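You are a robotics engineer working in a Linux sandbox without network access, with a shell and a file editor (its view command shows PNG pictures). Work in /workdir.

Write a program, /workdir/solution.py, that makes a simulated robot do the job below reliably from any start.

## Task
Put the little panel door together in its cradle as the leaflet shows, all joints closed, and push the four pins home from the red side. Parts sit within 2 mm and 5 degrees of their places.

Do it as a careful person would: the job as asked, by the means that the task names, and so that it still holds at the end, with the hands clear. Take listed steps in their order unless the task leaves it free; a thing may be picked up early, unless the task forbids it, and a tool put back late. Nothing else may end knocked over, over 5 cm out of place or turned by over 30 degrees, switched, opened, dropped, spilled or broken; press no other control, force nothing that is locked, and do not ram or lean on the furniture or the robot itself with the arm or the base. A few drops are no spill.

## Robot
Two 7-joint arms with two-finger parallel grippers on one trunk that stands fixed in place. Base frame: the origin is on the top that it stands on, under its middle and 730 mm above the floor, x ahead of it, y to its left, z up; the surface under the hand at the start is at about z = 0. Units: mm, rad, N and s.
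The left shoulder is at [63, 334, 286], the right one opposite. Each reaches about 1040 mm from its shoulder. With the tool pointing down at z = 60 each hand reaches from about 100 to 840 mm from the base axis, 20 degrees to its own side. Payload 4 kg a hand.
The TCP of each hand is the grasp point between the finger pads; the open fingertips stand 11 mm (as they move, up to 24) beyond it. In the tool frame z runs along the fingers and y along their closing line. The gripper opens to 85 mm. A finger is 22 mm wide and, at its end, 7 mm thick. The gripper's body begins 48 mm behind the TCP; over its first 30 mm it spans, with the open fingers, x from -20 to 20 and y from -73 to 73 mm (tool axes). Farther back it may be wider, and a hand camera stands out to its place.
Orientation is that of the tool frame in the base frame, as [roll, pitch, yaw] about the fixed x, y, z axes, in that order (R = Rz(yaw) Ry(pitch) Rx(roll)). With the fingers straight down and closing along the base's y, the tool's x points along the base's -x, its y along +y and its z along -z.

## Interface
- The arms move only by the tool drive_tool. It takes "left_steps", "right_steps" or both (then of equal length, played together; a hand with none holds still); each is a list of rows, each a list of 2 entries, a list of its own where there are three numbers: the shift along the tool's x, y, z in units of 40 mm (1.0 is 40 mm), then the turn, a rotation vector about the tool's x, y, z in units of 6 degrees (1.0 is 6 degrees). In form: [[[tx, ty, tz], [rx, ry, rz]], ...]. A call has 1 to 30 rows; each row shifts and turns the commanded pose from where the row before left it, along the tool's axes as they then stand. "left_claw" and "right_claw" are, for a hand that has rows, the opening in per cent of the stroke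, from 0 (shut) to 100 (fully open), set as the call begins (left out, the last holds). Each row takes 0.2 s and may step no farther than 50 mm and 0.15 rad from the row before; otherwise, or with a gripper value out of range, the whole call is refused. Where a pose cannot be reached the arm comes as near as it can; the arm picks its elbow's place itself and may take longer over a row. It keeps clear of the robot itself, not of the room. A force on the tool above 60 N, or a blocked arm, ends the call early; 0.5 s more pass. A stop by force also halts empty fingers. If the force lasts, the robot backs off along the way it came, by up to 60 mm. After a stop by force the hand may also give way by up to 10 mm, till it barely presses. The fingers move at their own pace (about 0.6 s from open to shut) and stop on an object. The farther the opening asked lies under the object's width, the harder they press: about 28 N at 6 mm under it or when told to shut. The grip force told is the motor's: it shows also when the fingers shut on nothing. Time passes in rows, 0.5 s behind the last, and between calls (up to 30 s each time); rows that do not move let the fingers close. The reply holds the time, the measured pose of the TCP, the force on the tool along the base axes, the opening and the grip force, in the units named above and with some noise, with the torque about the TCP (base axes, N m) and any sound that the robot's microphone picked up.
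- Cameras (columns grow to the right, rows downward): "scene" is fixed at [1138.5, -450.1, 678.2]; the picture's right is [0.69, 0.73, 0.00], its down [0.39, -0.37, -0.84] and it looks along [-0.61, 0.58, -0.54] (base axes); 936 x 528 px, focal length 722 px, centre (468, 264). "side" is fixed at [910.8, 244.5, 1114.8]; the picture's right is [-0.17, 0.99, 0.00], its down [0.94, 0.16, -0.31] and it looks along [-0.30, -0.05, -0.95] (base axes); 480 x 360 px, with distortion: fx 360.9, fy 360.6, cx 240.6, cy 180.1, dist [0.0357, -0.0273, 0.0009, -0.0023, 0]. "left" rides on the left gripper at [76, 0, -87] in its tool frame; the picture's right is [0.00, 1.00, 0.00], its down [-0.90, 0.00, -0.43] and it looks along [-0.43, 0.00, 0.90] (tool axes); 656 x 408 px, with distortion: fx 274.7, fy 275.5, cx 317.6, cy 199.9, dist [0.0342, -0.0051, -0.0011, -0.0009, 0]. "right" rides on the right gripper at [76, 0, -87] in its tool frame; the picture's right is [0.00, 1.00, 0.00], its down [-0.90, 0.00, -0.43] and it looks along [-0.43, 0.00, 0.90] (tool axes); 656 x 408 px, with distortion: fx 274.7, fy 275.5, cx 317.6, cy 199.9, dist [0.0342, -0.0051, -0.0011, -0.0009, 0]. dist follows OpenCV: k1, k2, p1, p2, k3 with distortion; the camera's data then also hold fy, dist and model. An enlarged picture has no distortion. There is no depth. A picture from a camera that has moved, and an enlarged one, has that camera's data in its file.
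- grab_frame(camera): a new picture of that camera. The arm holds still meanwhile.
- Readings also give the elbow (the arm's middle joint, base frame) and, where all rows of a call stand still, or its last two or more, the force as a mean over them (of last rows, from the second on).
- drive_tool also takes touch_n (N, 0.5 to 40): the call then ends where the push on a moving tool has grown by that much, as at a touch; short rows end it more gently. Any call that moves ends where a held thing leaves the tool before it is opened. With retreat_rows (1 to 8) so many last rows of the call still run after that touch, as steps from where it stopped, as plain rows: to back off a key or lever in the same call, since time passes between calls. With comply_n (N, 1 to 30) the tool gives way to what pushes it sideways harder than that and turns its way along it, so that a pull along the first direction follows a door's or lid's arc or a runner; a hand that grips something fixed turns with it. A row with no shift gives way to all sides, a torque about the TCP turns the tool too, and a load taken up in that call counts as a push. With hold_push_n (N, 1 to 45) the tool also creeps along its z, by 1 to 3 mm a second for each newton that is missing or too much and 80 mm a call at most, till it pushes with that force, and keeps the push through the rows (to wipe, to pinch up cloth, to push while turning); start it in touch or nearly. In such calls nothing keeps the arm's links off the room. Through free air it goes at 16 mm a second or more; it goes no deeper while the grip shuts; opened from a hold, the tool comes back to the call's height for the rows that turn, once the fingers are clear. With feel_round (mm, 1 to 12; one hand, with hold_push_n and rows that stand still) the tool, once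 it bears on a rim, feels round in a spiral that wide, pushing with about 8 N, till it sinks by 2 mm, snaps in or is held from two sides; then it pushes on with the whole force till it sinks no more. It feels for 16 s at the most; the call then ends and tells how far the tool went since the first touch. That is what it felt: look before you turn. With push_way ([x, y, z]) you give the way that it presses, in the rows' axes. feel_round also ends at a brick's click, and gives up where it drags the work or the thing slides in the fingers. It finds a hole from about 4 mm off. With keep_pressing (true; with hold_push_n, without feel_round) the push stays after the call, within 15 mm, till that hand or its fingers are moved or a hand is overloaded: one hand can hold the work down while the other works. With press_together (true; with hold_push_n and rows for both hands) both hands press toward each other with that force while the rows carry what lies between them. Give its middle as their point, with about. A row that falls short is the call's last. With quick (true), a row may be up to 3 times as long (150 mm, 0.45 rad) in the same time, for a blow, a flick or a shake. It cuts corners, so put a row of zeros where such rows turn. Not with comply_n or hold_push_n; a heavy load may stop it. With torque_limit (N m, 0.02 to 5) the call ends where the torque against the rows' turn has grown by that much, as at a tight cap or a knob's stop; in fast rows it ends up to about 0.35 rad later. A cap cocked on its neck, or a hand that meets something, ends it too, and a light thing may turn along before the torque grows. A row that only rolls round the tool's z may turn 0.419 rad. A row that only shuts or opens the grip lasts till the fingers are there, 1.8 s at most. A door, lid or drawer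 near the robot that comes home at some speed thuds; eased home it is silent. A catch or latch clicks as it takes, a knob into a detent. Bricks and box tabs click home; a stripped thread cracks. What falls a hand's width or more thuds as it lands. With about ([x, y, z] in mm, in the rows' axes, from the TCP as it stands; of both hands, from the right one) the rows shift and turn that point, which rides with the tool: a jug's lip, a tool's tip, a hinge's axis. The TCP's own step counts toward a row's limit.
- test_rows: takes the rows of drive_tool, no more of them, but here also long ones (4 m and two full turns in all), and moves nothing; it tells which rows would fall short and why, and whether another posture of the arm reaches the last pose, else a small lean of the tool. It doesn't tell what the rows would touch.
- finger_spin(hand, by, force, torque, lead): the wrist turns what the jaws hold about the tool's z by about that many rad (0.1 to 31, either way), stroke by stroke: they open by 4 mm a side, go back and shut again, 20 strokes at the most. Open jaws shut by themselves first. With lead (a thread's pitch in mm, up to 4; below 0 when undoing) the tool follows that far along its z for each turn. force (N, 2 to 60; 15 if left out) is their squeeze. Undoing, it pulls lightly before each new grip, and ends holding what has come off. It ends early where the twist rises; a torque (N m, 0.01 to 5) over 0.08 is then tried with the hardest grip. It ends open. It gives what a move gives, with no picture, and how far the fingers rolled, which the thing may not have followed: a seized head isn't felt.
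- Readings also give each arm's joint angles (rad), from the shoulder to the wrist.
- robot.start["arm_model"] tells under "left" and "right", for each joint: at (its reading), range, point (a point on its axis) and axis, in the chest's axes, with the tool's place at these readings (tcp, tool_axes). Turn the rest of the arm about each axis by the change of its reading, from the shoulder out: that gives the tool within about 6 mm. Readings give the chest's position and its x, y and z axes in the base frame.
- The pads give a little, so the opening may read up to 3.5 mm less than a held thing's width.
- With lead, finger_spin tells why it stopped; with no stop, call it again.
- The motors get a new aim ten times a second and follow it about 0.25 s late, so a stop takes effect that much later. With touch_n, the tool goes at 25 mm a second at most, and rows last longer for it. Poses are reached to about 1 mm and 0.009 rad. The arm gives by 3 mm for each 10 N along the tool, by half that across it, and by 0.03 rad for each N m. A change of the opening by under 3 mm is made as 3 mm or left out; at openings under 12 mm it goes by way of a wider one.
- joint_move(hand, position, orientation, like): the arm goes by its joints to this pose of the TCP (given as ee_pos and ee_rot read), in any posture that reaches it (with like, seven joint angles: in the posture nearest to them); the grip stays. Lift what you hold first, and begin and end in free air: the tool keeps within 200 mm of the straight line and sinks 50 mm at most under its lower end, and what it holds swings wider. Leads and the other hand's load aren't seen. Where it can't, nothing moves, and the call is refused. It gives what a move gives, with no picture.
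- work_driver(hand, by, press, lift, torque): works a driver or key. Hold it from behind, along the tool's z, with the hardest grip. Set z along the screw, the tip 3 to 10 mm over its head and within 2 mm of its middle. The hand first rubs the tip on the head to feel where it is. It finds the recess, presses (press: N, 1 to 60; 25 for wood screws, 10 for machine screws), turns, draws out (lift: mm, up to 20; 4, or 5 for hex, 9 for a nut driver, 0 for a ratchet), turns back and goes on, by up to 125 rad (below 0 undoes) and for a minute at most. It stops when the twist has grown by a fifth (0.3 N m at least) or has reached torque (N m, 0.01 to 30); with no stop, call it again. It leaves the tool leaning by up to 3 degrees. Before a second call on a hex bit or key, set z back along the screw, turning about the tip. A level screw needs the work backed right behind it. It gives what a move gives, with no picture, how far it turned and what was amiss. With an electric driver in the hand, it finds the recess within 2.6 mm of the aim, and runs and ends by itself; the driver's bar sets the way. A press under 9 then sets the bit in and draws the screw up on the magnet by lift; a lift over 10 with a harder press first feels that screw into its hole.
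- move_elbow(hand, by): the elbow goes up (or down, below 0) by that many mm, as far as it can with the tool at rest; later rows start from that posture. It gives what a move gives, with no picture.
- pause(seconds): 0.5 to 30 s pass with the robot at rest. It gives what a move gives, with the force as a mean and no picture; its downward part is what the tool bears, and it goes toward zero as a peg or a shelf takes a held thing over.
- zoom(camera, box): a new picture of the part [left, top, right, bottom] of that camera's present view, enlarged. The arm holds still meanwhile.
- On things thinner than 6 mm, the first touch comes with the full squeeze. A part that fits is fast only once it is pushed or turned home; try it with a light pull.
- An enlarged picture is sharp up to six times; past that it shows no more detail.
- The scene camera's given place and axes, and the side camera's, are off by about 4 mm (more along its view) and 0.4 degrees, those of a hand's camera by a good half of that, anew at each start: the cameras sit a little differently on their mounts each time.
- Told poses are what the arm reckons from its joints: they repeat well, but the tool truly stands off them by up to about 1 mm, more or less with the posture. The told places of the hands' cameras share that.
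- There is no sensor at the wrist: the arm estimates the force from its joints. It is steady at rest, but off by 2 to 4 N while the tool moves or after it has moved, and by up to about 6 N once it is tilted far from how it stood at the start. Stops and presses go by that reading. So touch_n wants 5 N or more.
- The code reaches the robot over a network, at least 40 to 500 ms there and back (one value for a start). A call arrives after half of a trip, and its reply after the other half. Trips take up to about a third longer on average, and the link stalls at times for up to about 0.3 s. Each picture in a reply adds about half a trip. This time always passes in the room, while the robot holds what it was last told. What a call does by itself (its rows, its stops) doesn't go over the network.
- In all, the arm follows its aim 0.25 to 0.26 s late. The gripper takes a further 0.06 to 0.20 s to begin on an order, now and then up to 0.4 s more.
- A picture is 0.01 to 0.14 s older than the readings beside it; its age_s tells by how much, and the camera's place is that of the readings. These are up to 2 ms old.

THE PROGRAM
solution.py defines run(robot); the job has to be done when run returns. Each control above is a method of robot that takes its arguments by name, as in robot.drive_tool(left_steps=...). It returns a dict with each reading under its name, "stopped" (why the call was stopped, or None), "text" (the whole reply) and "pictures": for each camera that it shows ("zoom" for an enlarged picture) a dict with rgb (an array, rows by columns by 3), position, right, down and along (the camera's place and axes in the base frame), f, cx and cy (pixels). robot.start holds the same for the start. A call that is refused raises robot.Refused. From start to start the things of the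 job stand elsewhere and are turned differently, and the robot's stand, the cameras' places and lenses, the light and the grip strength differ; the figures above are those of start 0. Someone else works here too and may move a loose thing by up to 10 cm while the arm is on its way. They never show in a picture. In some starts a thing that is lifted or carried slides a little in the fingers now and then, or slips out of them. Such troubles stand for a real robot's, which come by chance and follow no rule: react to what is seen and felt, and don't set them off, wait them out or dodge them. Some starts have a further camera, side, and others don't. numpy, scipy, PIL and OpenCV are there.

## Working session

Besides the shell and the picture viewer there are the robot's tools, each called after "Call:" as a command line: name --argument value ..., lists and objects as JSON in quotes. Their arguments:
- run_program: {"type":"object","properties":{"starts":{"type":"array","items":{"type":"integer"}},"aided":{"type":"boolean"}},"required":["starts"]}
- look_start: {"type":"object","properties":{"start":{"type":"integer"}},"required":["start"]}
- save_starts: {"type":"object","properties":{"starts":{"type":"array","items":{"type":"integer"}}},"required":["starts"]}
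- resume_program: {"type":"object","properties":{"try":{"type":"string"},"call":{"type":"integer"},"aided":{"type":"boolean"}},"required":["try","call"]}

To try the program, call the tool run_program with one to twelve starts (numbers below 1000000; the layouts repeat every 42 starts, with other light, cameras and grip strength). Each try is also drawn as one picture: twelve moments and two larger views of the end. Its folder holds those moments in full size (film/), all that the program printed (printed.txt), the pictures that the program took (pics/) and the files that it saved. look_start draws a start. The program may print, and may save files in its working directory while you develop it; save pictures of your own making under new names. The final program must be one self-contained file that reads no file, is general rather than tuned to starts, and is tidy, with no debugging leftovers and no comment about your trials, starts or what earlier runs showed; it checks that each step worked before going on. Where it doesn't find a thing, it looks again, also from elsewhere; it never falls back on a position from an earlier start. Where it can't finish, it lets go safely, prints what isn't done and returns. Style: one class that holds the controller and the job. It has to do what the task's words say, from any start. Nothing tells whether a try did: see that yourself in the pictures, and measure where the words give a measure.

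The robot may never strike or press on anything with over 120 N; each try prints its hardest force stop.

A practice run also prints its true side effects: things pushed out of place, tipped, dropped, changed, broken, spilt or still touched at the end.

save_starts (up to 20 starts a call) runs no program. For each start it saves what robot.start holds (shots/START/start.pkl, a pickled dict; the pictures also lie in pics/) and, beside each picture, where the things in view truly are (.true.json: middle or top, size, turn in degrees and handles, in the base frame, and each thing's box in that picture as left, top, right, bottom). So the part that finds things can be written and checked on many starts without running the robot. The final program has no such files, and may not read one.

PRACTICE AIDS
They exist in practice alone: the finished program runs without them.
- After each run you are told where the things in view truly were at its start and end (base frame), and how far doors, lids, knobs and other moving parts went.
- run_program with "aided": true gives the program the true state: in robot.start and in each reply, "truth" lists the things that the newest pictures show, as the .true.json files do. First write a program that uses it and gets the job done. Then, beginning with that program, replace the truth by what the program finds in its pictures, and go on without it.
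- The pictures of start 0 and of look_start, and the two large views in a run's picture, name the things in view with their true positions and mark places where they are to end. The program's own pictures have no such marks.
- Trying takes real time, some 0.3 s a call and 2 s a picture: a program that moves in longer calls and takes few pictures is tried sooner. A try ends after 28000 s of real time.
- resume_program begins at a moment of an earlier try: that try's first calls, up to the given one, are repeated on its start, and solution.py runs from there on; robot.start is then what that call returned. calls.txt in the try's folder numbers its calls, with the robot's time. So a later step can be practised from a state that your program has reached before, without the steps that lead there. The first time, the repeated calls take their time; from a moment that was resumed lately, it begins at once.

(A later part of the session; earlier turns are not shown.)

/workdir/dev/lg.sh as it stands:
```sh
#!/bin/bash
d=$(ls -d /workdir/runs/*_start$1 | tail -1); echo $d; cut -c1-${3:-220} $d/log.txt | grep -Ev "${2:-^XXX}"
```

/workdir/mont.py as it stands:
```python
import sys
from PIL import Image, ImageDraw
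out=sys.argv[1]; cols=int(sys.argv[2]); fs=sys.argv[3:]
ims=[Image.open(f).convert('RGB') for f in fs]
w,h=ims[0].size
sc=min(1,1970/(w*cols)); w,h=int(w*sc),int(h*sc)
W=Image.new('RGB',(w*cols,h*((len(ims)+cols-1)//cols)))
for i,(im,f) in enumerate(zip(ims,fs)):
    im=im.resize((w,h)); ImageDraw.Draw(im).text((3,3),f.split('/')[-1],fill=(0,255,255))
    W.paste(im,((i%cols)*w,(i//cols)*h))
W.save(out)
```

```bash
cd /workdir && d=runs/014_start0; awk '$1>=376 && $1<=398' $d/log.txt | cut -c1-200; sed -n 376,400p $d/calls.txt | cut -c1-260; ls $d/o_37* $d/o_38* $d/o_39* $d/s_3*; python3 mont.py /tmp/m.jpg 3 $d/o_379_own.jpg $d/o_385_own.jpg $d/o_389_own.jpg $d/o_385_far.jpg $d/o_389_far.jpg $d/s_389*.jpg $d/o_393_own.jpg $d/o_396_own.jpg
```

```text
376   scene [0.8 -0.6 0.2][0.1 0.0 0.0] 0.81 389.87
376   part [1.0 0.4 1.0][-1.1 0.0 -0.3] ((0.87 52.72) (0.82 31.96))
376   room 7.73
377 TRUTH-OFF drawbore pin [428.0 404.0 205.0] -180.00 90 26.37
377     advance True 0.78 [1.5 1.1 0.2] 14.90
378   door [-0.2 0.6 0.4][0.3 -0.1 0.2] (0.73 506.01)
379   scene [-0.3 0.4 -0.6][-0.2 0.1 -0.1] 0.81 408.92
379   part [-0.1 -0.3 0.7][-0.5 0.0 -0.1] ((0.82 48.40) (0.61 6.00))
383 TRUTH-OFF drawbore pin [428.0 391.0 205.0] -180.00 89 11.41
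383     advance True 1.62 [1.1 1.2 0.0] 14.90
384   door [0.2 -0.0 -0.1][0.1 0.0 -0.1] (0.55 568.60)
385   scene [2.5 -3.5 1.2][0.3 -0.3 0.3] 0.78 402.71
385   part [0.1 0.4 -0.5][-0.0 0.0 -0.0] ((0.94 36.23) (0.00 0.00))
385   misfit 14.00 2.62
386 TRUTH-OFF drawbore pin [428.0 380.0 205.0] -180.00 89 10.69
386     advance True 0.97 [0.8 1.2 -0.2] 14.90
387 TRUTH-OFF drawbore pin [428.0 371.0 206.0] -180.00 89 8.26
387     advance True 0.32 [0.9 1.7 -0.4] 14.90
388   door [-0.2 -0.0 0.7][0.1 0.2 0.1] (0.59 599.25)
389   scene [1.1 -0.4 0.3][0.2 -0.1 -0.1] 0.77 394.19
389   part [0.1 -0.2 0.7][-0.7 0.0 0.0] ((0.77 18.19) (0.44 7.32))
389   misfit -3.50 2.59
389 RETRY second upper pin
391 TRUTH-OFF oak stile [543.0 391.0 211.0] 178.00 173 29.77
391 TRUTH-OFF drawbore pin [660.0 378.0 62.0] -178.00 99 7.24
391 TRUTH-OFF drawbore pin [427.0 384.0 62.0] 175.00 99 10.99
391 TRUTH-OFF drawbore pin [426.0 406.0 205.0] 180.00 94 35.70
391 TRUTH-OFF oak end rail [427.0 383.0 135.0] -2.00 171 20.69
391 TRUTH-OFF oak centre rail [544.0 380.0 135.0] -2.00 171 18.21
391 TRUTH-OFF oak end rail [660.0 376.0 134.0] 178.00 172 15.10
391 TRUTH-OFF raised walnut panel [486.0 381.0 134.0] 178.00 9 19.00
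391 TRUTH-OFF raised walnut panel [602.0 378.0 134.0] 178.00 9 16.66
392 TRUTH-OFF oak stile [543.0 369.0 58.0] -2.00 5 7.48
392 TRUTH-OFF oak stile [544.0 386.0 212.0] 178.00 175 24.64
392 TRUTH-OFF drawbore pin [427.0 385.0 64.0] 175.00 96 11.43
392 TRUTH-OFF oak end rail [427.0 382.0 136.0] -2.00 173 19.64
392 TRUTH-OFF oak centre rail [544.0 378.0 135.0] -2.00 173 16.23
392 TRUTH-OFF oak end rail [661.0 373.0 135.0] 178.00 174 11.83
392 TRUTH-OFF raised walnut panel [486.0 380.0 134.0] 178.00 7 18.01
392 TRUTH-OFF raised walnut panel [602.0 376.0 134.0] 178.00 7 14.72
392     advance True 0.91 [0.0 -1.3 -7.7] 14.90
393 TRUTH-OFF oak stile [545.0 386.0 212.0] 178.00 175 24.57
393 TRUTH-OFF drawbore pin [427.0 386.0 64.0] 175.00 95 12.40
393 TRUTH-OFF raised walnut panel [602.0 375.0 134.0] 178.00 6 13.75
393   door [0.0 0.0 0.0][0.0 0.0 0.0] (0.34 504.00)
394 TRUTH-OFF door cradle [539.0 382.0 32.0] 172.00 0 19.71
394 TRUTH-OFF oak stile [540.0 384.0 58.0] -8.00 6 22.44
394 TRUTH-OFF oak stile [543.0 401.0 213.0] 173.00 174 39.60
394 TRUTH-OFF drawbore pin [657.0 381.0 62.0] 175.00 98 10.94
394 TRUTH-OFF drawbore pin [426.0 413.0 64.0] 169.00 96 39.23
394 TRUTH-OFF drawbore pin [427.0 428.0 207.0] 177.00 93 26.23
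394 TRUTH-OFF oak end rail [425.0 408.0 137.0] -8.00 174 45.70
394 TRUTH-OFF oak centre rail [541.0 392.0 135.0] -8.00 173 30.47
394 TRUTH-OFF oak end rail [657.0 377.0 135.0] 172.00 172 16.74
394 TRUTH-OFF raised walnut panel [484.0 400.0 134.0] 172.00 7 38.01
394 TRUTH-OFF raised walnut panel [598.0 385.0 134.0] 172.00 7 24.30
394 FAILED pin
394 CHECKPOINT first upper pin 720.90
394 PLAN first upper pin ((left first upper pin [0.0 0.0 1.0] 15 [0.3 0.1 -1.0] [0.0 0.1 -1.0])) 0.80 720.90
395 TRUTH-OFF door cradle [730.0 364.0 33.0] 169.00 10 184.79
395 TRUTH-OFF oak stile [736.0 366.0 60.0] -11.00 15 189.84
395 TRUTH-OFF oak stile [774.0 397.0 208.0] 169.00 162 230.82
395 TRUTH-OFF drawbore pin [852.0 359.0 43.0] 173.00 102 190.69
395 TRUTH-OFF drawbore pin [626.0 401.0 83.0] 165.00 102 49.55
395 TRUTH-OFF drawbore pin [661.0 429.0 217.0] 172.00 108 160.95
395 TRUTH-OFF oak end rail [642.0 403.0 153.0] -11.00 161 49.17
395 TRUTH-OFF oak centre rail [755.0 381.0 134.0] -11.00 162 93.99
395 TRUTH-OFF oak end rail [868.0 359.0 114.0] 168.00 161 206.21
395 TRUTH-OFF raised walnut panel [698.0 392.0 143.0] 169.00 18 98.37
395 TRUTH-OFF raised walnut panel [811.0 370.0 124.0] 169.00 18 206.96
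396 TRUTH-OFF door cradle [731.0 364.0 33.0] 169.00 9 185.79
396 TRUTH-OFF oak stile [737.0 366.0 59.0] -11.00 15 190.84
396 TRUTH-OFF drawbore pin [853.0 359.0 44.0] 173.00 102 191.57
396 TRUTH-OFF drawbore pin [627.0 400.0 82.0] 165.00 102 47.89
396 TRUTH-OFF oak end rail [642.0 402.0 153.0] -11.00 162 48.33
396 TRUTH-OFF oak centre rail [756.0 381.0 134.0] -11.00 162 94.97
396 TRUTH-OFF oak end rail [869.0 360.0 115.0] 169.00 162 207.09
396 TRUTH-OFF raised walnut panel [699.0 392.0 143.0] 169.00 18 99.32
396 TRUTH-OFF raised walnut panel [812.0 370.0 124.0] 169.00 18 207.96
396   door [0.0 0.0 0.0][0.0 0.0 0.0] (0.08 198.11)
397 TRUTH-OFF door cradle [732.0 365.0 29.0] 170.00 1 186.80
397 TRUTH-OFF oak stile [732.0 365.0 55.0] -10.00 1 185.89
397 TRUTH-OFF oak stile [736.0 367.0 209.0] 170.00 178 190.14
397 TRUTH-OFF drawbore pin [850.0 359.0 57.0] 170.00 93 187.52
397 TRUTH-OFF drawbore pin [619.0 398.0 63.0] 169.00 93 50.90
397 TRUTH-OFF drawbore pin [624.0 403.0 204.0] 174.00 94 49.12
397 TRUTH-OFF oak end rail [619.0 386.0 134.0] -10.00 178 50.52
397 TRUTH-OFF oak centre rail [734.0 366.0 132.0] -10.00 178 71.22
397 TRUTH-OFF oak end rail [849.0 345.0 129.0] 170.00 178 186.81
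397 TRUTH-OFF raised walnut panel [677.0 376.0 132.0] 170.00 2 73.94
397 TRUTH-OFF raised walnut panel [793.0 355.0 130.0] 170.00 2 188.65
397 STOPPED drive_tool stopped in row 4 (left hand): the held thing left the tool; the commanded pose is now the measured one
398 TRUTH-OFF oak stile [736.0 365.0 208.0] 170.00 179 190.12
398 TRUTH-OFF drawbore pin [624.0 400.0 204.0] 173.00 93 82.65
398 TRUTH-OFF oak end rail [619.0 385.0 134.0] -10.00 179 50.04
398 TRUTH-OFF oak centre rail [734.0 365.0 132.0] -10.00 179 71.17
398 TRUTH-OFF oak end rail [849.0 344.0 129.0] 170.00 179 186.90
398 TRUTH-OFF raised walnut panel [677.0 375.0 132.0] 170.00 1 73.75
398 TRUTH-OFF raised walnut panel [792.0 354.0 130.0] 170.00 1 187.69
376 700.0 s drive_tool
377 700.2 s zoom
378 700.8 s zoom
379 702.0 s drive_tool
380 703.0 s drive_tool
381 703.9 s drive_tool
382 707.1 s drive_tool
383 707.3 s zoom
384 707.9 s zoom
385 709.6 s drive_tool
386 712.2 s drive_tool
387 712.4 s zoom
388 713.0 s zoom
389 713.7 s zoom
390 716.8 s drive_tool
391 717.9 s drive_tool
392 718.2 s zoom
393 720.9 s drive_tool
394 724.8 s joint_move
395 725.0 s zoom
396 726.8 s drive_tool
397 730.3 s joint_move
398 730.6 s zoom
399 733.3 s joint_move
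400 733.6 s zoom
runs/014_start0/o_376_far.jpg
runs/014_start0/o_376_own.jpg
runs/014_start0/o_379_far.jpg
runs/014_start0/o_379_own.jpg
runs/014_start0/o_385_far.jpg
runs/014_start0/o_385_own.jpg
runs/014_start0/o_389_far.jpg
runs/014_start0/o_389_own.jpg
runs/014_start0/o_393_own.jpg
runs/014_start0/o_396_own.jpg
runs/014_start0/s_389_second_upper_pin.jpg
```

View /tmp/m.jpg

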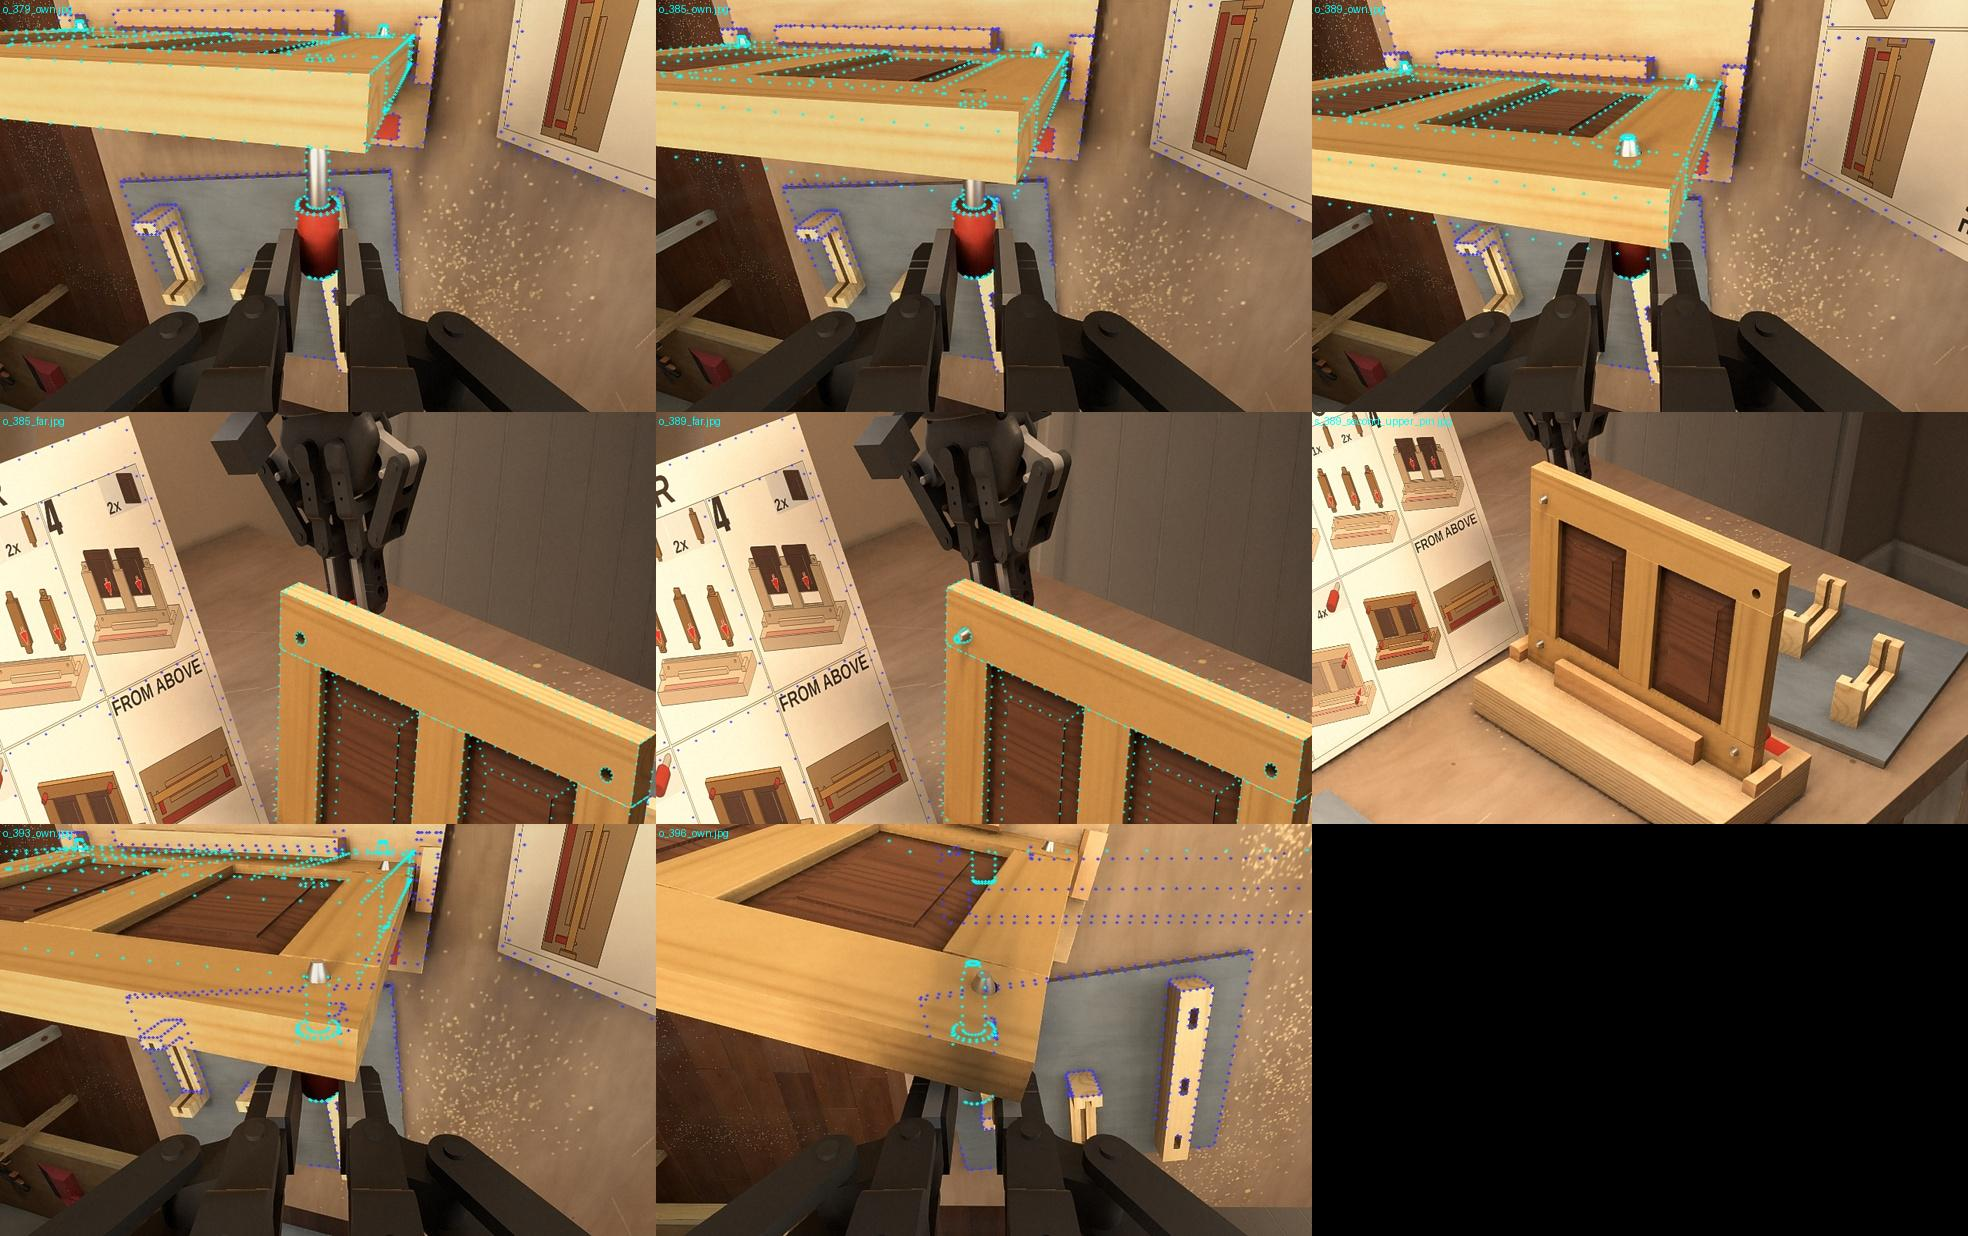

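```bash
cd /workdir && for s in 6 14; do d=runs/014_start$s; n=$(grep -E "RETRY.*pin|FAILED pin" $d/log.txt | head -1 | cut -d' ' -f1); echo "== $s first trouble $n"; awk -v n=$n '$1>=n-14 && $1<=n+22' $d/log.txt | grep -Ev "TRUTH-OFF (raised|oak (end|centre)|drawbore)|CHECKPOINT" | cut -c1-240; done
```

```text
== 6 first trouble 1176
1162   door [0.8 -0.9 -0.3][0.1 0.1 0.1] (0.80 315.11)
1163   scene [0.5 0.5 1.8][-0.1 -0.3 -0.1] 0.73 445.19
1163   part [0.7 0.9 0.2][0.2 0.0 -0.1] ((0.89 54.87) (0.73 12.03))
1163   room 8.89
1164     advance True 1.41 [-0.8 -0.5 -2.0] 14.80
1165   door [-0.0 0.2 0.7][-0.0 0.1 0.1] (0.75 563.15)
1166   scene [0.8 -0.7 0.7][0.0 -0.1 -0.1] 0.74 388.46
1166   part [-0.1 -0.3 0.2][0.3 0.0 0.1] ((0.87 48.80) (0.85 6.82))
1170     advance True 0.21 [0.3 -0.7 -1.7] 14.80
1171   door [-0.2 0.1 -0.1][0.2 0.1 -0.0] (0.53 567.64)
1172   scene [1.5 -0.6 1.7][-0.4 0.3 0.1] 0.54 357.59
1172   part [0.2 0.0 -0.7][-0.7 -0.0 -0.1] ((0.92 33.47))
1172   misfit 14.00 0.90
1173     advance True 1.03 [0.7 -1.7 -1.5] 14.80
1174 TRUTH-OFF oak stile [598.0 209.0 212.0] -178.00 177 10.59
1174     advance True 0.88 [-0.7 -2.5 -3.2] 14.80
1175   door [0.1 -0.3 0.0][-0.2 0.0 -0.2] (0.55 592.82)
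1176   scene [0.4 0.1 0.6][0.0 -0.1 0.2] 0.44 315.95
1176   part [-0.3 0.8 1.1][-0.7 -0.0 -0.1] ((0.59 19.74))
1176   misfit -3.50 2.28
1176 RETRY first upper pin
1178 TRUTH-OFF oak stile [599.0 184.0 212.0] -177.00 175 15.40
1179 TRUTH-OFF oak stile [600.0 191.0 211.0] -177.00 177 8.29
1179     advance True 0.80 [-1.5 -1.0 0.7] 14.80
1180   door [0.0 -0.2 -0.0][-0.2 -0.1 0.3] (0.59 568.67)
1181   scene [0.0 -0.2 -0.0][-0.1 -0.2 0.2] 0.73 393.60
1181   part [0.4 -0.3 -0.4][0.1 0.0 0.0] ((0.77 50.12) (0.82 11.96))
1185     advance True 1.27 [-0.4 -0.3 -3.5] 14.80
1186   door [-0.0 0.1 0.2][-0.1 0.1 0.1] (0.56 569.45)
1187   scene [0.2 -0.1 -0.7][-0.2 0.4 -0.2] 0.56 363.38
1187   part [0.3 -0.9 -1.4][-0.5 -0.0 -0.1] ((0.93 35.62) (0.42 5.96))
1187   misfit 14.00 0.44
1188 TRUTH-OFF oak stile [598.0 208.0 212.0] -178.00 177 7.74
1188     advance True 0.73 [0.0 -1.2 -4.8] 14.80
1189 TRUTH-OFF oak stile [598.0 210.0 212.0] -178.00 176 9.63
1189     advance True 1.61 [-0.9 -3.6 -4.7] 14.80
1190   door [-0.0 0.0 -0.0][-0.0 0.0 -0.2] (0.51 591.86)
1191   scene [-0.1 0.3 0.2][-0.0 0.0 0.1] 0.43 319.31
1191   part [0.7 -2.1 -2.0][1.8 0.1 0.5] ((0.69 16.22))
1191   misfit -3.50 1.55
1194   door [-0.0 0.2 -0.7][0.5 -0.1 0.2] (0.73 690.42)
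1195   scene [-0.4 -0.5 1.0][0.0 -0.3 -0.1] 0.68 379.93
1195   part [0.6 -5.0 -1.1][2.3 0.2 2.6] ((0.84 45.13) (0.85 37.64))
1195 RESULT first upper pin 0.84 5.11 st[1,-1,57]/0 st[1,-1,211]/180 pi[118,-13,64]/92 pi[-116,-11,62]/92 pi[-116,-16,204]/93 ra[-117,0,133]/0 ra[0,-1,134]/0 ra[117,-1,135]/0 pa[59,-1,134]/0 pa[-59,0,134]/0
1197   door [0.7 1.3 0.3][0.2 -0.1 -0.1] (0.71 899.32)
1198   scene [-0.4 -1.2 0.2][-0.0 0.0 -0.0] 0.70 384.66
1198   part [0.9 -4.9 -1.2][2.9 -2.7 1.8] ((0.82 52.50) (0.83 38.51))
1198 RESULT first upper pin 0.82 4.94 st[1,-1,57]/0 st[1,0,211]/180 pi[118,-12,63]/92 pi[-116,-11,63]/92 pi[-116,-16,204]/93 ra[-117,0,134]/0 ra[1,0,134]/0 ra[118,-1,134]/0 pa[60,0,134]/0 pa[-59,0,134]/0
1198 FAILED pin
1198 PLAN first upper pin ((right first upper pin [0.1 0.0 0.4] 15 [-0.1 1.0 0.1] [-0.0 1.0 0.0])) 0.80 1801.90
== 14 first trouble 541
527 closed [-0.2 -0.7 0.5][-0.1 0.1 -0.0] 14.40 [-0.4 1.0 0.5]
531   door [-0.6 -0.8 -1.2][0.0 0.2 0.2] (0.81 123.08)
532   scene [0.4 1.1 0.8][-0.0 -0.2 -0.2] 0.77 701.29
532   part [-0.4 0.1 -0.4][0.0 -0.1 -0.9] ((0.86 51.81) (0.91 17.48))
532   room 4.85
533     advance True 0.72 [0.1 1.5 -1.7] 14.40
534   door [0.3 0.7 -0.1][-0.0 -0.1 0.1] (0.75 424.63)
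535   scene [-0.4 -0.3 -0.3][0.0 0.0 -0.1] 0.78 747.53
535   part [0.5 0.8 0.0][-0.0 -0.0 -0.1] ((0.87 50.12) (0.81 18.59))
539     advance True 1.47 [-0.1 1.5 -1.0] 14.40
540   door [0.3 2.3 -0.3][-0.1 -0.6 -0.1] (0.62 464.37)
541   scene [2.2 -4.6 3.4][-0.1 -0.6 0.1] 0.74 785.54
541   part [1.2 1.5 0.1][-0.0 -0.1 -0.6] ((0.91 37.40) (0.71 19.18))
541   misfit 14.00 4.78
541 RETRY first upper pin
544     advance True 1.40 [0.7 1.1 -1.2] 14.40
545   door [-0.1 -1.6 -0.3][0.1 0.4 0.1] (0.68 425.67)
546   scene [-2.2 3.2 -1.7][0.1 0.8 -0.0] 0.76 758.52
546   part [-0.6 -1.3 0.0][-0.0 0.1 0.3] ((0.88 42.98) (0.78 22.17))
550     advance True 0.94 [1.1 1.3 1.3] 14.40
551   door [0.2 3.5 -0.4][-0.1 -0.7 0.0] (0.61 464.19)
552   scene [2.1 -5.1 2.3][-0.1 -0.7 0.0] 0.73 789.42
552   part [1.4 2.9 -0.0][0.0 -0.1 -0.8] ((0.88 37.29) (0.68 23.89))
552   misfit 14.00 3.94
553 TRUTH-OFF oak stile [499.0 281.0 211.0] -90.00 176 7.70
553     advance True 1.55 [1.5 0.3 2.1] 14.40
554 TRUTH-OFF oak stile [498.0 281.0 211.0] -91.00 176 8.56
554     advance True 1.31 [3.3 1.0 2.9] 14.40
555   door [0.0 0.0 0.0][0.0 0.0 0.0] (0.35 478.18)
555   misfit -3.50 2.54
555 RETRY first upper pin
557 TRUTH-OFF oak stile [528.0 282.0 211.0] -89.00 175 22.82
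558     advance True 1.07 [-3.0 1.7 0.4] 14.40
559   door [0.0 0.0 0.0][0.0 0.0 0.0] (0.35 442.50)
560 TRUTH-OFF door cradle [515.0 278.0 31.0] 92.00 0 8.22
560 TRUTH-OFF oak stile [546.0 281.0 211.0] -87.00 171 40.79
560 TRUTH-OFF oak stile [517.0 278.0 59.0] 92.00 10 10.80
560 FAILED pin
560 PLAN first upper pin ((right first upper pin [0.0 0.0 2.3] 15 [-0.0 1.0 -0.0] [-0.0 0.3 -1.0])) 0.80 1029.20
561 TRUTH-OFF door cradle [517.0 278.0 32.0] 93.00 0 9.74
561 TRUTH-OFF oak stile [518.0 285.0 223.0] -86.00 175 18.76
561 TRUTH-OFF oak stile [517.0 277.0 57.0] 93.00 0 10.87
561 STOPPED joint_move stopped (right hand): the held thing left the tool; the commanded pose is now the measured one
561 FAILED pin
561 SLIPPED pin [572.9 168.4 252.5] 0.00 oint angles: [0.283, 1.051, -0.014, 1.41, -1.759, 1.412, -2.22]
```

```bash
cd /workdir && cat dev/c_vision.py
```

```text
# ---------------------------------------------------------------- pictures

DOUBTFUL = 0.45    # with a smaller share of its outline on edges in the pictures, a thing is not there


def camera_pose(picture):
    axes = np.array([picture["right"], picture["down"], picture["along"]]).T
    return pose(Rotation.from_matrix(axes).as_matrix(), picture["position"])


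def view_of(picture, mount_fix, fingers):
    told = camera_pose(picture)
    return Record(rgb=picture["rgb"], told=told, T=told @ mount_fix, fingers=grown(fingers, 2),
                  f=picture["f"], centre=np.array([picture["cx"], picture["cy"]]) - 0.5, cache={})


def cached(work):
    """Keeps what is worked out from a view's pixels with that view."""
    def once(view, *args):
        if (work, args) not in view.cache:
            view.cache[work, args] = work(view, *args)
        return view.cache[work, args]
    return once


def project(view, points):
    p = apply(inverse(view.T), points)
    depth = np.maximum(p[..., 2], 1.0)
    return view.f * p[..., :2] / depth[..., None] + view.centre, depth


def rays(view, uv):
    return unit(np.concatenate([(uv - view.centre) / view.f, np.ones_like(uv[..., :1])], -1)) @ view.T[:3, :3].T


def in_frame(view, uv, margin=4):
    height, width = view.rgb.shape[:2]
    u, v = uv[..., 0], uv[..., 1]
    return (u > margin) & (v > margin) & (u < width - 1 - margin) & (v < height - 1 - margin)


def pixels(view, uv):
    """Row and column of the pixels nearest to uv."""
    height, width = view.rgb.shape[:2]
    return np.clip(uv[..., 1] + 0.5, 0, height - 1).astype(int), np.clip(uv[..., 0] + 0.5, 0, width - 1).astype(int)


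@cached
def tones(view, blur):
    """Brightness, warmth and yellowness, on a log scale so that shade changes only the first."""
    light = np.log(cv2.GaussianBlur(view.rgb.astype(np.float32), (0, 0), blur) + 10)
    return light @ np.float32([[0.35, 1, -1], [0.5, 0, 2], [0.15, -1, -1]])


def box_planes(boxes):
    normals = np.swapaxes(boxes[:, :3, :3], 1, 2)
    normals = np.concatenate([normals, -normals], 1)
    offsets = -np.einsum("bkc,bc->bk", normals, boxes[:, :3, 3]) - np.tile(boxes[:, 3, :3], 2)
    return np.concatenate([normals, offsets[..., None]], -1)


def blocked(points, eye, planes):
    """Which points have one of the convex pieces between them and the eye."""
    start = planes[..., :3] @ points.T + planes[..., 3:] + 0.05
    rate = (planes[..., :3] @ eye + planes[..., 3] + 0.05)[..., None] - start
    t = -start / np.where(np.abs(rate) < 1e-9, 1e-9, rate)
    enter, leave = np.where(rate < -1e-9, t, 0).max(1), np.where(rate < -1e-9, 1, t).min(1)
    return (np.minimum(leave, 1) > np.maximum(enter, 0) + 5e-4).any(0)


def in_sight(view, part, local, screens, wanted):
    """The numbers of those wanted points of the part that the view shows."""
    eye, world = view.T[:3, 3], apply(part.T, local)
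    keep = np.nonzero(wanted & in_frame(view, project(view, world)[0]))[0]
    keep = keep[~blocked(local[keep], apply(inverse(part.T), eye), part.shape.planes)]
    return keep[~blocked(world[keep], eye, box_planes(np.concatenate([view.fingers, grown(screens, -0.8)])))]


def outline(view, part, screens):
    """The points on the part's edges that the view shows, and how its moves shift them across the edges."""
    form, C = part.shape, view.T
    facing = np.einsum("nkc,nc->nk", form.normals, apply(inverse(part.T), C[:3, 3]) - form.points) > 0
    wanted = facing.any(1)
    if form.smooth:
        wanted &= (facing[:, 0] != facing[:, 1]) | (np.prod(form.normals, axis=1).sum(1) < 0.85)
    keep = in_sight(view, part, form.points, screens, wanted)
    points, along = apply(part.T, form.points[keep]), form.along[keep] @ part.T[:3, :3].T
    uv, depth = project(view, points)
    run = (project(view, points + 0.1 * along)[0] - uv) * 10 * form.span[keep, None]
    across, length = unit(run)[:, ::-1] * (-1, 1), np.linalg.norm(run, axis=1)
    shift = np.c_[across * view.f, -(across * (uv - view.centre)).sum(1)] / depth[:, None] @ C[:3, :3].T
    return Record(view=view, index=keep, points=points, uv=uv, run=run, across=across, scale=view.f / depth,
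                  weight=np.minimum(length / 8, 1.5), shift=shift)


def contrast(line, reach):
    """How strong an edge the picture has at each offset across the outline, up to reach mm off."""
    width = max(reach * np.median(line.scale), 2.5)
    step = max(0.5, width / 20)
    offsets = step * np.arange(-np.ceil(width / step) - 3, np.ceil(width / step) + 4)
    image = tones(line.view, 0.6 * 2 ** max(0, round(np.log2(step * 1.3))))
    grid = (line.uv[:, None, None] + line.across[:, None, None] * offsets[:, None, None]
            + line.run[:, None, None] * np.linspace(-0.4, 0.4, 5)[:, None]).astype(np.float32)
    profile = cv2.remap(image, grid.reshape(len(grid), -1, 2), None, cv2.INTER_LINEAR, borderMode=cv2.BORDER_REPLICATE)
    profile = profile.reshape(len(grid), -1, 5, 3).mean(2)
    return offsets[2:-2], np.linalg.norm((profile[:, 4:] - profile[:, :-4]) * (1, 0.7, 0.7), axis=-1), width


def peaks_of(strength):
    peak = np.zeros(strength.shape)
    peak[:, 1:-1] = (strength[:, 1:-1] > strength[:, :-2]) & (strength[:, 1:-1] >= strength[:, 2:])
    return peak * strength ** 2 / (strength ** 2 + 0.09 ** 2)


def nearest_edges(line, reach):
    """For each point of the outline the offset of the picture's edge in pixels, and how sure that edge is."""
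    offsets, strength, width = contrast(line, reach)
    peaks = peaks_of(strength)
    best = np.clip((peaks * np.exp(-2 * (offsets / width) ** 2)).argmax(1), 1, len(offsets) - 2)
    each = np.arange(len(best))
    before, at, after = (strength[each, best + k] for k in (-1, 0, 1))
    fine = np.clip(0.5 * (before - after) / np.minimum(before - 2 * at + after, -1e-6), -0.5, 0.5)
    return offsets[best] + fine * (offsets[1] - offsets[0]), peaks[each, best], width


def outlines(views, parts, screens):
    """The outlines of parts that move as one, about the middle of the first."""
    lines = [outline(view, part, np.concatenate([screens, boxes_of([p for p in parts if p is not part])]))
             for view, part in product(views, parts)]
    for line in lines:
        line.J = np.c_[line.shift, np.cross(line.points - parts[0].T[:3, 3], line.shift)]
    return [line for line in lines if len(line.uv) > 2]


def nudge(parts, step):
    middle = pose(p=parts[0].T[:3, 3])
    change = nudged(middle, step) @ inverse(middle)
    for part in parts:
        part.T = change @ part.T


def nudged(T, step):
    return pose(turn(step[3:]) @ T[:3, :3], T[:3, 3] + step[:3])


def step_to(A, B):
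    return np.r_[B[:3, 3] - A[:3, 3], turn_of(B[:3, :3] @ A[:3, :3].T)]


def freedom(shift, angle, axes=np.eye(3)):
    """How far a pose may be off, in mm and degrees along the axes: the root of its covariance."""
    return np.kron(np.eye(2), axes) * np.r_[np.ones(3) * shift, np.ones(3) * angle * DEG]


def snap(parts, views, screens, free):
    """Searches the poses that free allows for the one whose outline lies best on the pictures' edges."""
    lines = outlines(views, parts, screens)
    if not lines:
        return
    tables = []
    for line in lines:
        spread = np.linalg.norm(line.J @ free, axis=1) / line.scale
        offsets, strength, _ = contrast(line, 2.5 * np.percentile(spread, 80) + 1)
        tables.append((line, offsets, peaks_of(strength).astype(np.float32)))
    rng, kept = np.random.default_rng(0), np.zeros((1, 6))
    for spread, count in ((1.0, 1500), (0.45, 500), (0.2, 400), (0.1, 300)):
        tried = np.r_[kept, kept[rng.integers(len(kept), size=count)] + spread * rng.normal(size=(count, 6))]
        score = -0.3 * (tried ** 2).sum(1)
        for line, offsets, peaks in tables:
            blur = 0.8 + 3 * spread
            table = np.minimum(cv2.GaussianBlur(peaks, (25, 1), blur) * blur * 2.5, 1)
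            table -= table.mean(1, keepdims=True)
            table[:, [0, -1]] = 0
            at = (tried @ (line.J @ free).T - offsets[0]) / (offsets[1] - offsets[0]) + 0.5
            score += table[np.arange(len(table)), np.clip(at, 0, len(offsets) - 1).astype(int)] @ line.weight
        kept = tried[np.argsort(-score)[:max(4, int(24 * spread))]]
    nudge(parts, free @ kept[0])


def fit(parts, views, screens, free, reaches=(2.5, 1.6, 1.0, 0.7), search=True):
    """Moves the parts as one, as far as free lets them, till their edges lie on those in the pictures.

    Returns the covariance of the pose.
    """
    start, prior = parts[0].T, np.linalg.inv(free @ free.T)
    if search:
        snap(parts, views, screens, free)
    for reach in reaches:
        H, g = prior.copy(), prior @ step_to(parts[0].T, start)
        for line in outlines(views, parts, screens):
            offset, sure, width = nearest_edges(line, reach)
            weight = line.weight * sure / (1 + (3 * offset / width) ** 2) / (1 + (0.25 * line.scale) ** 2)
            H += line.J.T @ (line.J * weight[:, None])
            g += line.J.T @ (weight * offset)
        nudge(parts, np.linalg.solve(H, g))
    return np.linalg.inv(H)


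def calibrate(part, views, screens):
    """Fits a standing thing together with the camera's error on its mount, and returns that error."""
    H = np.diag(np.r_[freedom((5, 5, 0.3), (0.1, 0.1, 3)).diagonal(), freedom(2.5, 0.2).diagonal()] ** -2)
    g = np.zeros(12)
    for view in views:
        seen = thing(part.kind, part.T)
        view.T, R = view.told, view.told[:3, :3]
        fit([seen], [view], screens, freedom((4, 4, 3), (0.3, 0.3, 0.8)))
        spread = fit([seen], [view], screens, freedom(10, 3), search=False) + freedom(0.2, 0.03) ** 2
        lever = np.cross(R.T, (seen.T - view.T)[:3, 3]).T
        J = np.c_[np.eye(6), -np.block([[R, lever], [0 * R, R]])]
        H += J.T @ np.linalg.solve(spread, J)
        g += J.T @ np.linalg.solve(spread, step_to(part.T, seen.T))
    step = np.linalg.solve(H, g)
    part.T = nudged(part.T, step[:6])
    return nudged(pose(), step[6:])


def edge_support(parts, views, screens, within=0.8):
    """The share of the parts' outline that lies on edges in the pictures, and how much outline shows."""
    found = total = 0.0
    for line in outlines(views, parts, screens):
        offset, sure, _ = nearest_edges(line, within)
        found += line.weight @ (sure * np.exp(-0.5 * (offset / np.maximum(within * line.scale, 0.9)) ** 2))
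        total += line.weight.sum()
    return found / max(total, 1e-6), total


def refit(parts, views, screens, freedoms, enough=0.68):
    """Fits the parts with ever more freedom till the pictures bear them out; returns how far they do."""
    best, seen = 0.0, parts
    for free in freedoms:
        tried = [thing(part.kind, part.T) for part in parts]
        fit(tried, views, screens, free)
        share = edge_support(tried, views, screens)[0]
        if share > best + 0.04:
            best, seen = share, tried
        if best > enough:
            break
    for part, other in zip(parts, seen if best > DOUBTFUL else parts):
        part.T = other.T
    return best
```

```bash
cd /workdir && dev/lg.sh 6 'TRUTH-OFF|advance|CHECKPOINT|  door|  scene|  part|  room|identify' 200 | awk '$1<1160' | cut -c1-190 | head -110
```

```text
/workdir/runs/014_start6
9 cradle left 0.81 12.17
9 leaflet left 0.69 9.73
9 rail board left 0.76 8.77
14 stile board right 0.80 8.66
20 calibrated right (0.77 0.44) [-0.5 1.6 -0.7]
32 found stile [564.2 -2.5 27.1] 0.80 1064.44 0.62
32 found stile [557.0 -71.9 27.0] 0.79 528.80 0.49
32 found pin [570.8 -132.2 15.9] 0.73 106.08 0.70
32 found pin [489.4 -199.9 15.9] 0.77 92.79 0.60
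32 found pin [414.1 -174.7 16.3] 0.77 95.40 0.69
32 found pin [607.8 -190.3 15.6] 0.72 83.27 0.53
39 calibrated left (0.84 0.55) [-0.6 0.9 2.6]
51 panel 0.68 539.67 0.34
51 panel 0.74 552.25 0.96
51 found panel [537.2 645.6 77.9] 0.68 539.67 0.34
51 found panel [644.4 582.9 78.0] 0.74 552.25 0.96
51 found centre rail [596.5 521.3 18.5] 0.82 499.36 0.51
58 found centre rail [494.6 646.4 19.2] 0.83 445.48 0.31
73 found centre rail [556.6 660.1 90.4] 0.83 449.45 0.31
81 PLAN bottom stile ((left bottom stile [1.8 0.0 2.8] 18 [-0.0 -0.0 -1.0] [-0.0 -0.0 -1.0])) 0.80 189.90
85 hover stile [1.3 -0.5 0.0][-0.1 -0.2 -0.0] 0.94 218.84 0.34
92 closed [0.5 -0.2 -0.7][0.2 0.1 -0.0] 17.90 [0.3 1.5 -0.7]
107   misfit -7.00 2.55
107 RETRY bottom stile
120   misfit -7.00 2.59
120 RETRY bottom stile
134   misfit -7.00 2.80
134 RETRY bottom stile
147   misfit -7.00 2.67
147 RETRY bottom stile
161   misfit -7.00 2.95
161 RETRY bottom stile
174   misfit -7.00 3.16
174 RETRY bottom stile
177 FAILED stile
177 PLAN bottom stile ((left None [0.0 0.0 0.0] 18 [-0.0 0.0 -1.0] [0.0 0.0 -1.0]) (left bottom stile [1.8 0.0 3.0] 18 [-0.0 -0.0 -1.0] [-0.0 -0.0 -1.0])) 0.80 308.10
187 hover stile [-1.6 1.1 0.2][-0.1 -0.2 -0.1] 0.95 217.60 0.28
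194 closed [-0.3 0.5 -0.4][0.2 -0.4 -0.1] 17.90 [-0.9 1.9 -1.5]
199 FAILED stile
199 PLAN bottom stile ((left None [0.0 0.0 0.0] 18 [-0.0 -0.0 -1.0] [0.0 -0.0 -1.0]) (left bottom stile [2.4 0.0 2.8] 18 [-0.0 -0.0 -1.0] [-0.0 -0.0 -1.0])) 0.80 346.40
210 hover stile [2.1 -0.7 0.1][-0.2 -0.1 0.0] 0.94 197.04 0.31
217 closed [-0.5 0.2 -0.8][0.4 -0.2 -0.0] 17.90 [-0.6 -0.2 -1.3]
232   misfit -7.00 3.16
232 RETRY bottom stile
246   misfit -7.00 2.96
246 RETRY bottom stile
259   misfit -7.00 3.17
259 RETRY bottom stile
271   misfit -7.00 2.77
271 RETRY bottom stile
286   misfit -7.00 2.93
286 RETRY bottom stile
299   misfit -7.00 3.24
299 RETRY bottom stile
302 FAILED stile
302 PLAN bottom stile ((left None [0.0 0.0 0.0] 18 [-0.0 0.0 -1.0] [-0.0 0.0 -1.0]) (left bottom stile [2.4 0.0 2.8] 18 [-0.0 -0.0 -1.0] [0.0 -0.0 -1.0])) 0.80 481.20
312 hover stile [-0.8 0.9 0.4][-0.1 -0.2 0.1] 0.95 234.29 0.34
319 closed [-0.1 0.0 -1.4][0.2 -0.1 0.2] 17.90 [-0.3 -0.7 -0.4]
324 FAILED stile
324 PLAN bottom stile ((left None [0.0 0.0 0.0] 18 [0.0 0.0 -1.0] [0.0 -0.0 -1.0]) (left bottom stile [2.4 0.0 2.8] 18 [-0.0 -0.0 -1.0] [0.0 -0.0 -1.0])) 0.80 519.70
335 hover stile [-0.7 0.2 0.4][-0.2 -0.2 -0.1] 0.95 234.41 0.40
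342 closed [0.1 0.4 -0.8][0.1 -0.2 0.1] 17.90 [-0.4 -1.2 0.1]
357   misfit -7.00 2.46
357 RETRY bottom stile
369   misfit -7.00 2.52
369 RETRY bottom stile
382   misfit -7.00 2.60
382 RETRY bottom stile
395   misfit -7.00 2.59
395 RETRY bottom stile
409   misfit -7.00 2.75
409 RETRY bottom stile
423   misfit -7.00 13.69
423 RETRY bottom stile
426 FAILED stile
426 PLAN bottom stile ((left None [0.0 0.0 0.0] 18 [0.0 0.0 -1.0] [0.0 0.0 -1.0]) (left bottom stile [3.3 0.0 2.8] 18 [-0.0 -0.0 -1.0] [-0.0 -0.0 -1.0])) 0.80 651.60
436 hover stile [-0.6 0.3 0.3][-0.1 0.0 -0.2] 0.95 171.47 0.28
443 closed [-0.5 0.2 0.8][0.4 -0.2 0.0] 17.90 [0.4 -0.7 0.2]
458   misfit -7.00 3.21
458 RETRY bottom stile
471   misfit -7.00 2.88
471 RETRY bottom stile
484   misfit -7.00 2.65
484 RETRY bottom stile
497   misfit -7.00 3.26
497 RETRY bottom stile
511   misfit -7.00 3.06
511 RETRY bottom stile
524   misfit -7.00 3.12
524 RETRY bottom stile
527 FAILED stile
527 PLAN bottom stile ((left bottom stile [0.0 0.0 3.3] 18 [-0.1 0.0 -1.0] [0.0 -0.0 -1.0])) 0.80 774.00
541   misfit -7.00 2.93
541 RETRY bottom stile
554   misfit -7.00 2.42
554 RETRY bottom stile
567   misfit -7.00 2.38
567 RETRY bottom stile
579   misfit -7.00 5.00
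579 RETRY bottom stile
592   misfit -7.00 13.33
592 RETRY bottom stile
605   misfit -7.00 2.30
605 RETRY bottom stile
608 FAILED stile
608 PLAN bottom stile ((left bottom stile [0.0 0.0 6.1] 18 [0.1 0.0 -1.0] [0.1 0.0 -1.0])) 0.80 875.40
622   misfit -7.00 5.06
622 RETRY bottom stile
635   misfit -7.00 2.33
```

```bash
cd /workdir && dev/lg.sh 2 'TRUTH-OFF|CHECKPOINT|identify' 200 | awk '$1>85' | cut -c1-190 | head -70
```

```text
86     advance True 0.35 [1.6 0.3 -1.6] 18.00
87   door [-0.0 0.3 0.0][-0.0 0.0 0.0] (0.75 165.48)
88   scene [-0.3 -0.3 -0.3][0.0 0.0 -0.0] 0.73 268.28
88   part [-0.1 0.2 -0.0][0.1 -0.0 -0.0] ((0.86 198.36) (0.81 194.96))
92     advance True 0.37 [-1.3 0.9 -0.7] 18.00
93     advance True 0.30 [-0.6 -0.6 -0.4] 18.00
94     advance False 7.55 [-0.7 -0.4 2.0] 18.00
95   door [0.3 -0.2 -0.2][0.0 -0.0 -0.0] (0.84 153.76)
96   scene [-0.4 0.1 -0.0][0.0 -0.1 -0.0] 0.78 297.66
96   part [0.2 -0.2 -0.6][0.0 -0.0 0.1] ((0.88 196.61) (0.82 169.02))
96   misfit -7.00 0.27
99   door [-0.5 0.2 0.4][-0.0 0.1 -0.1] (0.80 505.21)
100   scene [0.7 -0.3 -0.3][0.0 -0.1 0.0] 0.80 503.65
100   part [-0.2 -0.1 -0.0][-0.2 0.7 -0.0] ((0.86 176.84) (0.81 188.32))
100 RESULT bottom stile 0.84 0.21 st[0,0,57]/0
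100 PLAN centre rail ((left centre rail [1.0 1.5 0.0] 36 [0.4 -0.8 -0.5] [0.5 0.2 -0.9])) 0.80 203.20
104 hover centre rail [1.2 -0.3 -0.0][0.0 0.2 -0.2] 0.82 121.32 0.92
110     advance True 1.19 [-2.5 -1.4 -2.5] 51.70
111 closed [0.2 -0.5 -0.3][-0.0 -0.1 -0.1] 36.00 [-2.0 -1.6 -2.1]
117   door [0.9 0.2 -0.1][0.0 -0.0 0.1] (0.69 464.02)
118   scene [0.6 0.0 1.3][-0.1 -0.1 -0.0] 0.85 560.70
118   part [1.5 -0.8 0.6][0.3 0.6 0.1] ((0.82 100.75) (0.83 153.08))
118   identity centre rail 0.00 1.28
118   room 25.00
119     advance True 0.62 [-1.5 0.6 -0.8] 36.00
120   door [0.1 -0.0 0.2][0.0 0.0 0.1] (0.74 498.36)
121   scene [0.2 0.1 0.0][-0.1 -0.0 0.0] 0.85 561.30
121   part [0.1 -0.1 0.0][-0.0 0.0 -0.2] ((0.81 99.26) (0.84 150.03))
125     advance True 0.86 [-0.4 1.3 -1.8] 36.00
126     advance True 0.30 [0.9 1.4 -1.1] 36.00
127     advance False 6.82 [0.5 0.6 -1.2] 36.00
128   door [0.1 0.3 -0.1][-0.0 -0.1 0.0] (0.73 470.32)
129   scene [-0.2 -0.2 0.1][0.0 0.0 0.1] 0.85 541.67
129   part [-0.0 0.3 0.3][-0.1 0.2 -0.2] ((0.79 90.40) (0.81 134.23))
129   misfit -7.00 0.30
132   door [-0.4 0.3 -0.6][0.1 -0.1 0.0] (0.76 692.74)
133   scene [1.1 -0.2 1.1][-0.0 -0.1 -0.0] 0.84 687.37
133   part [-0.1 -0.3 0.2][-0.1 0.2 -2.5] ((0.79 97.33) (0.85 145.75))
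133 RESULT centre rail 0.83 0.22 st[0,0,57]/0 ra[0,0,134]/180
133 PLAN first end rail ((left first end rail [0.7 1.9 0.1] 36 [0.4 -0.8 -0.5] [0.5 0.2 -0.9])) 0.80 260.80
136 STOPPED joint_move stopped (left hand): the arm was blocked (forearm on something outside); the commanded pose is now the measured one
136 FAILED end rail
136 PLAN first end rail ((left second end rail [1.4 2.5 0.0] 36 [0.7 -0.0 -0.7] [0.7 0.2 -0.7])) 0.80 272.80
141 hover end rail [0.1 0.7 -0.4][0.0 0.2 -0.1] 0.93 128.53 0.85
147     advance True 0.90 [-2.1 1.4 -3.0] 47.30
148 closed [0.5 -0.6 -0.5][-0.1 -0.0 -0.1] 36.00 [-2.0 1.4 -2.8]
149 FAILED end rail
149 PLAN first end rail ((left second end rail [0.0 0.0 4.0] 36 [0.7 -0.1 -0.7] [0.7 0.2 -0.7])) 0.80 295.70
149 FAILED end rail
149 PLAN first end rail ((left second end rail [0.0 0.0 8.0] 36 [0.7 -0.1 -0.7] [0.7 0.2 -0.7])) 0.80 295.70
149 FAILED end rail
149 PLAN first end rail ((left second end rail [0.0 0.0 12.0] 36 [0.7 -0.1 -0.7] [0.7 0.2 -0.7])) 0.80 295.70
149 FAILED end rail
149 PLAN first end rail ((left second end rail [0.0 0.0 16.0] 36 [0.7 -0.1 -0.7] [0.7 0.2 -0.7])) 0.80 295.70
149 FAILED end rail
149 PLAN first end rail ((left second end rail [0.0 0.0 20.0] 36 [0.7 -0.1 -0.7] [0.7 0.2 -0.7])) 0.80 295.70
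149 FAILED end rail
149 PLAN first end rail ((left second end rail [0.0 0.0 24.0] 36 [0.7 -0.1 -0.7] [0.7 0.2 -0.7])) 0.80 295.70
149 FAILED end rail
149 PLAN first end rail ((left second end rail [0.0 0.0 28.0] 36 [0.7 -0.1 -0.7] [0.7 0.2 -0.7])) 0.80 295.70
149 FAILED end rail
149 PLAN first end rail ((left second end rail [0.0 0.0 32.0] 36 [0.7 -0.1 -0.7] [0.7 0.2 -0.7])) 0.80 295.70
149 FAILED end rail
149 PLAN first end rail ((left second end rail [0.0 0.0 36.0] 36 [0.7 -0.1 -0.7] [0.7 0.2 -0.7])) 0.80 295.70
149 FAILED end rail
149 PLAN first end rail ((left second end rail [0.0 0.0 40.0] 36 [0.7 -0.1 -0.7] [0.7 0.2 -0.7])) 0.80 295.70
149 FAILED end rail
149 PLAN first end rail ((left second end rail [0.0 0.0 44.0] 36 [0.7 -0.1 -0.7] [0.7 0.2 -0.7])) 0.80 295.70
149 FAILED end rail
149 PLAN first end rail ((left second end rail [0.0 0.0 48.0] 36 [0.7 -0.1 -0.7] [0.7 0.2 -0.7])) 0.80 295.70
```

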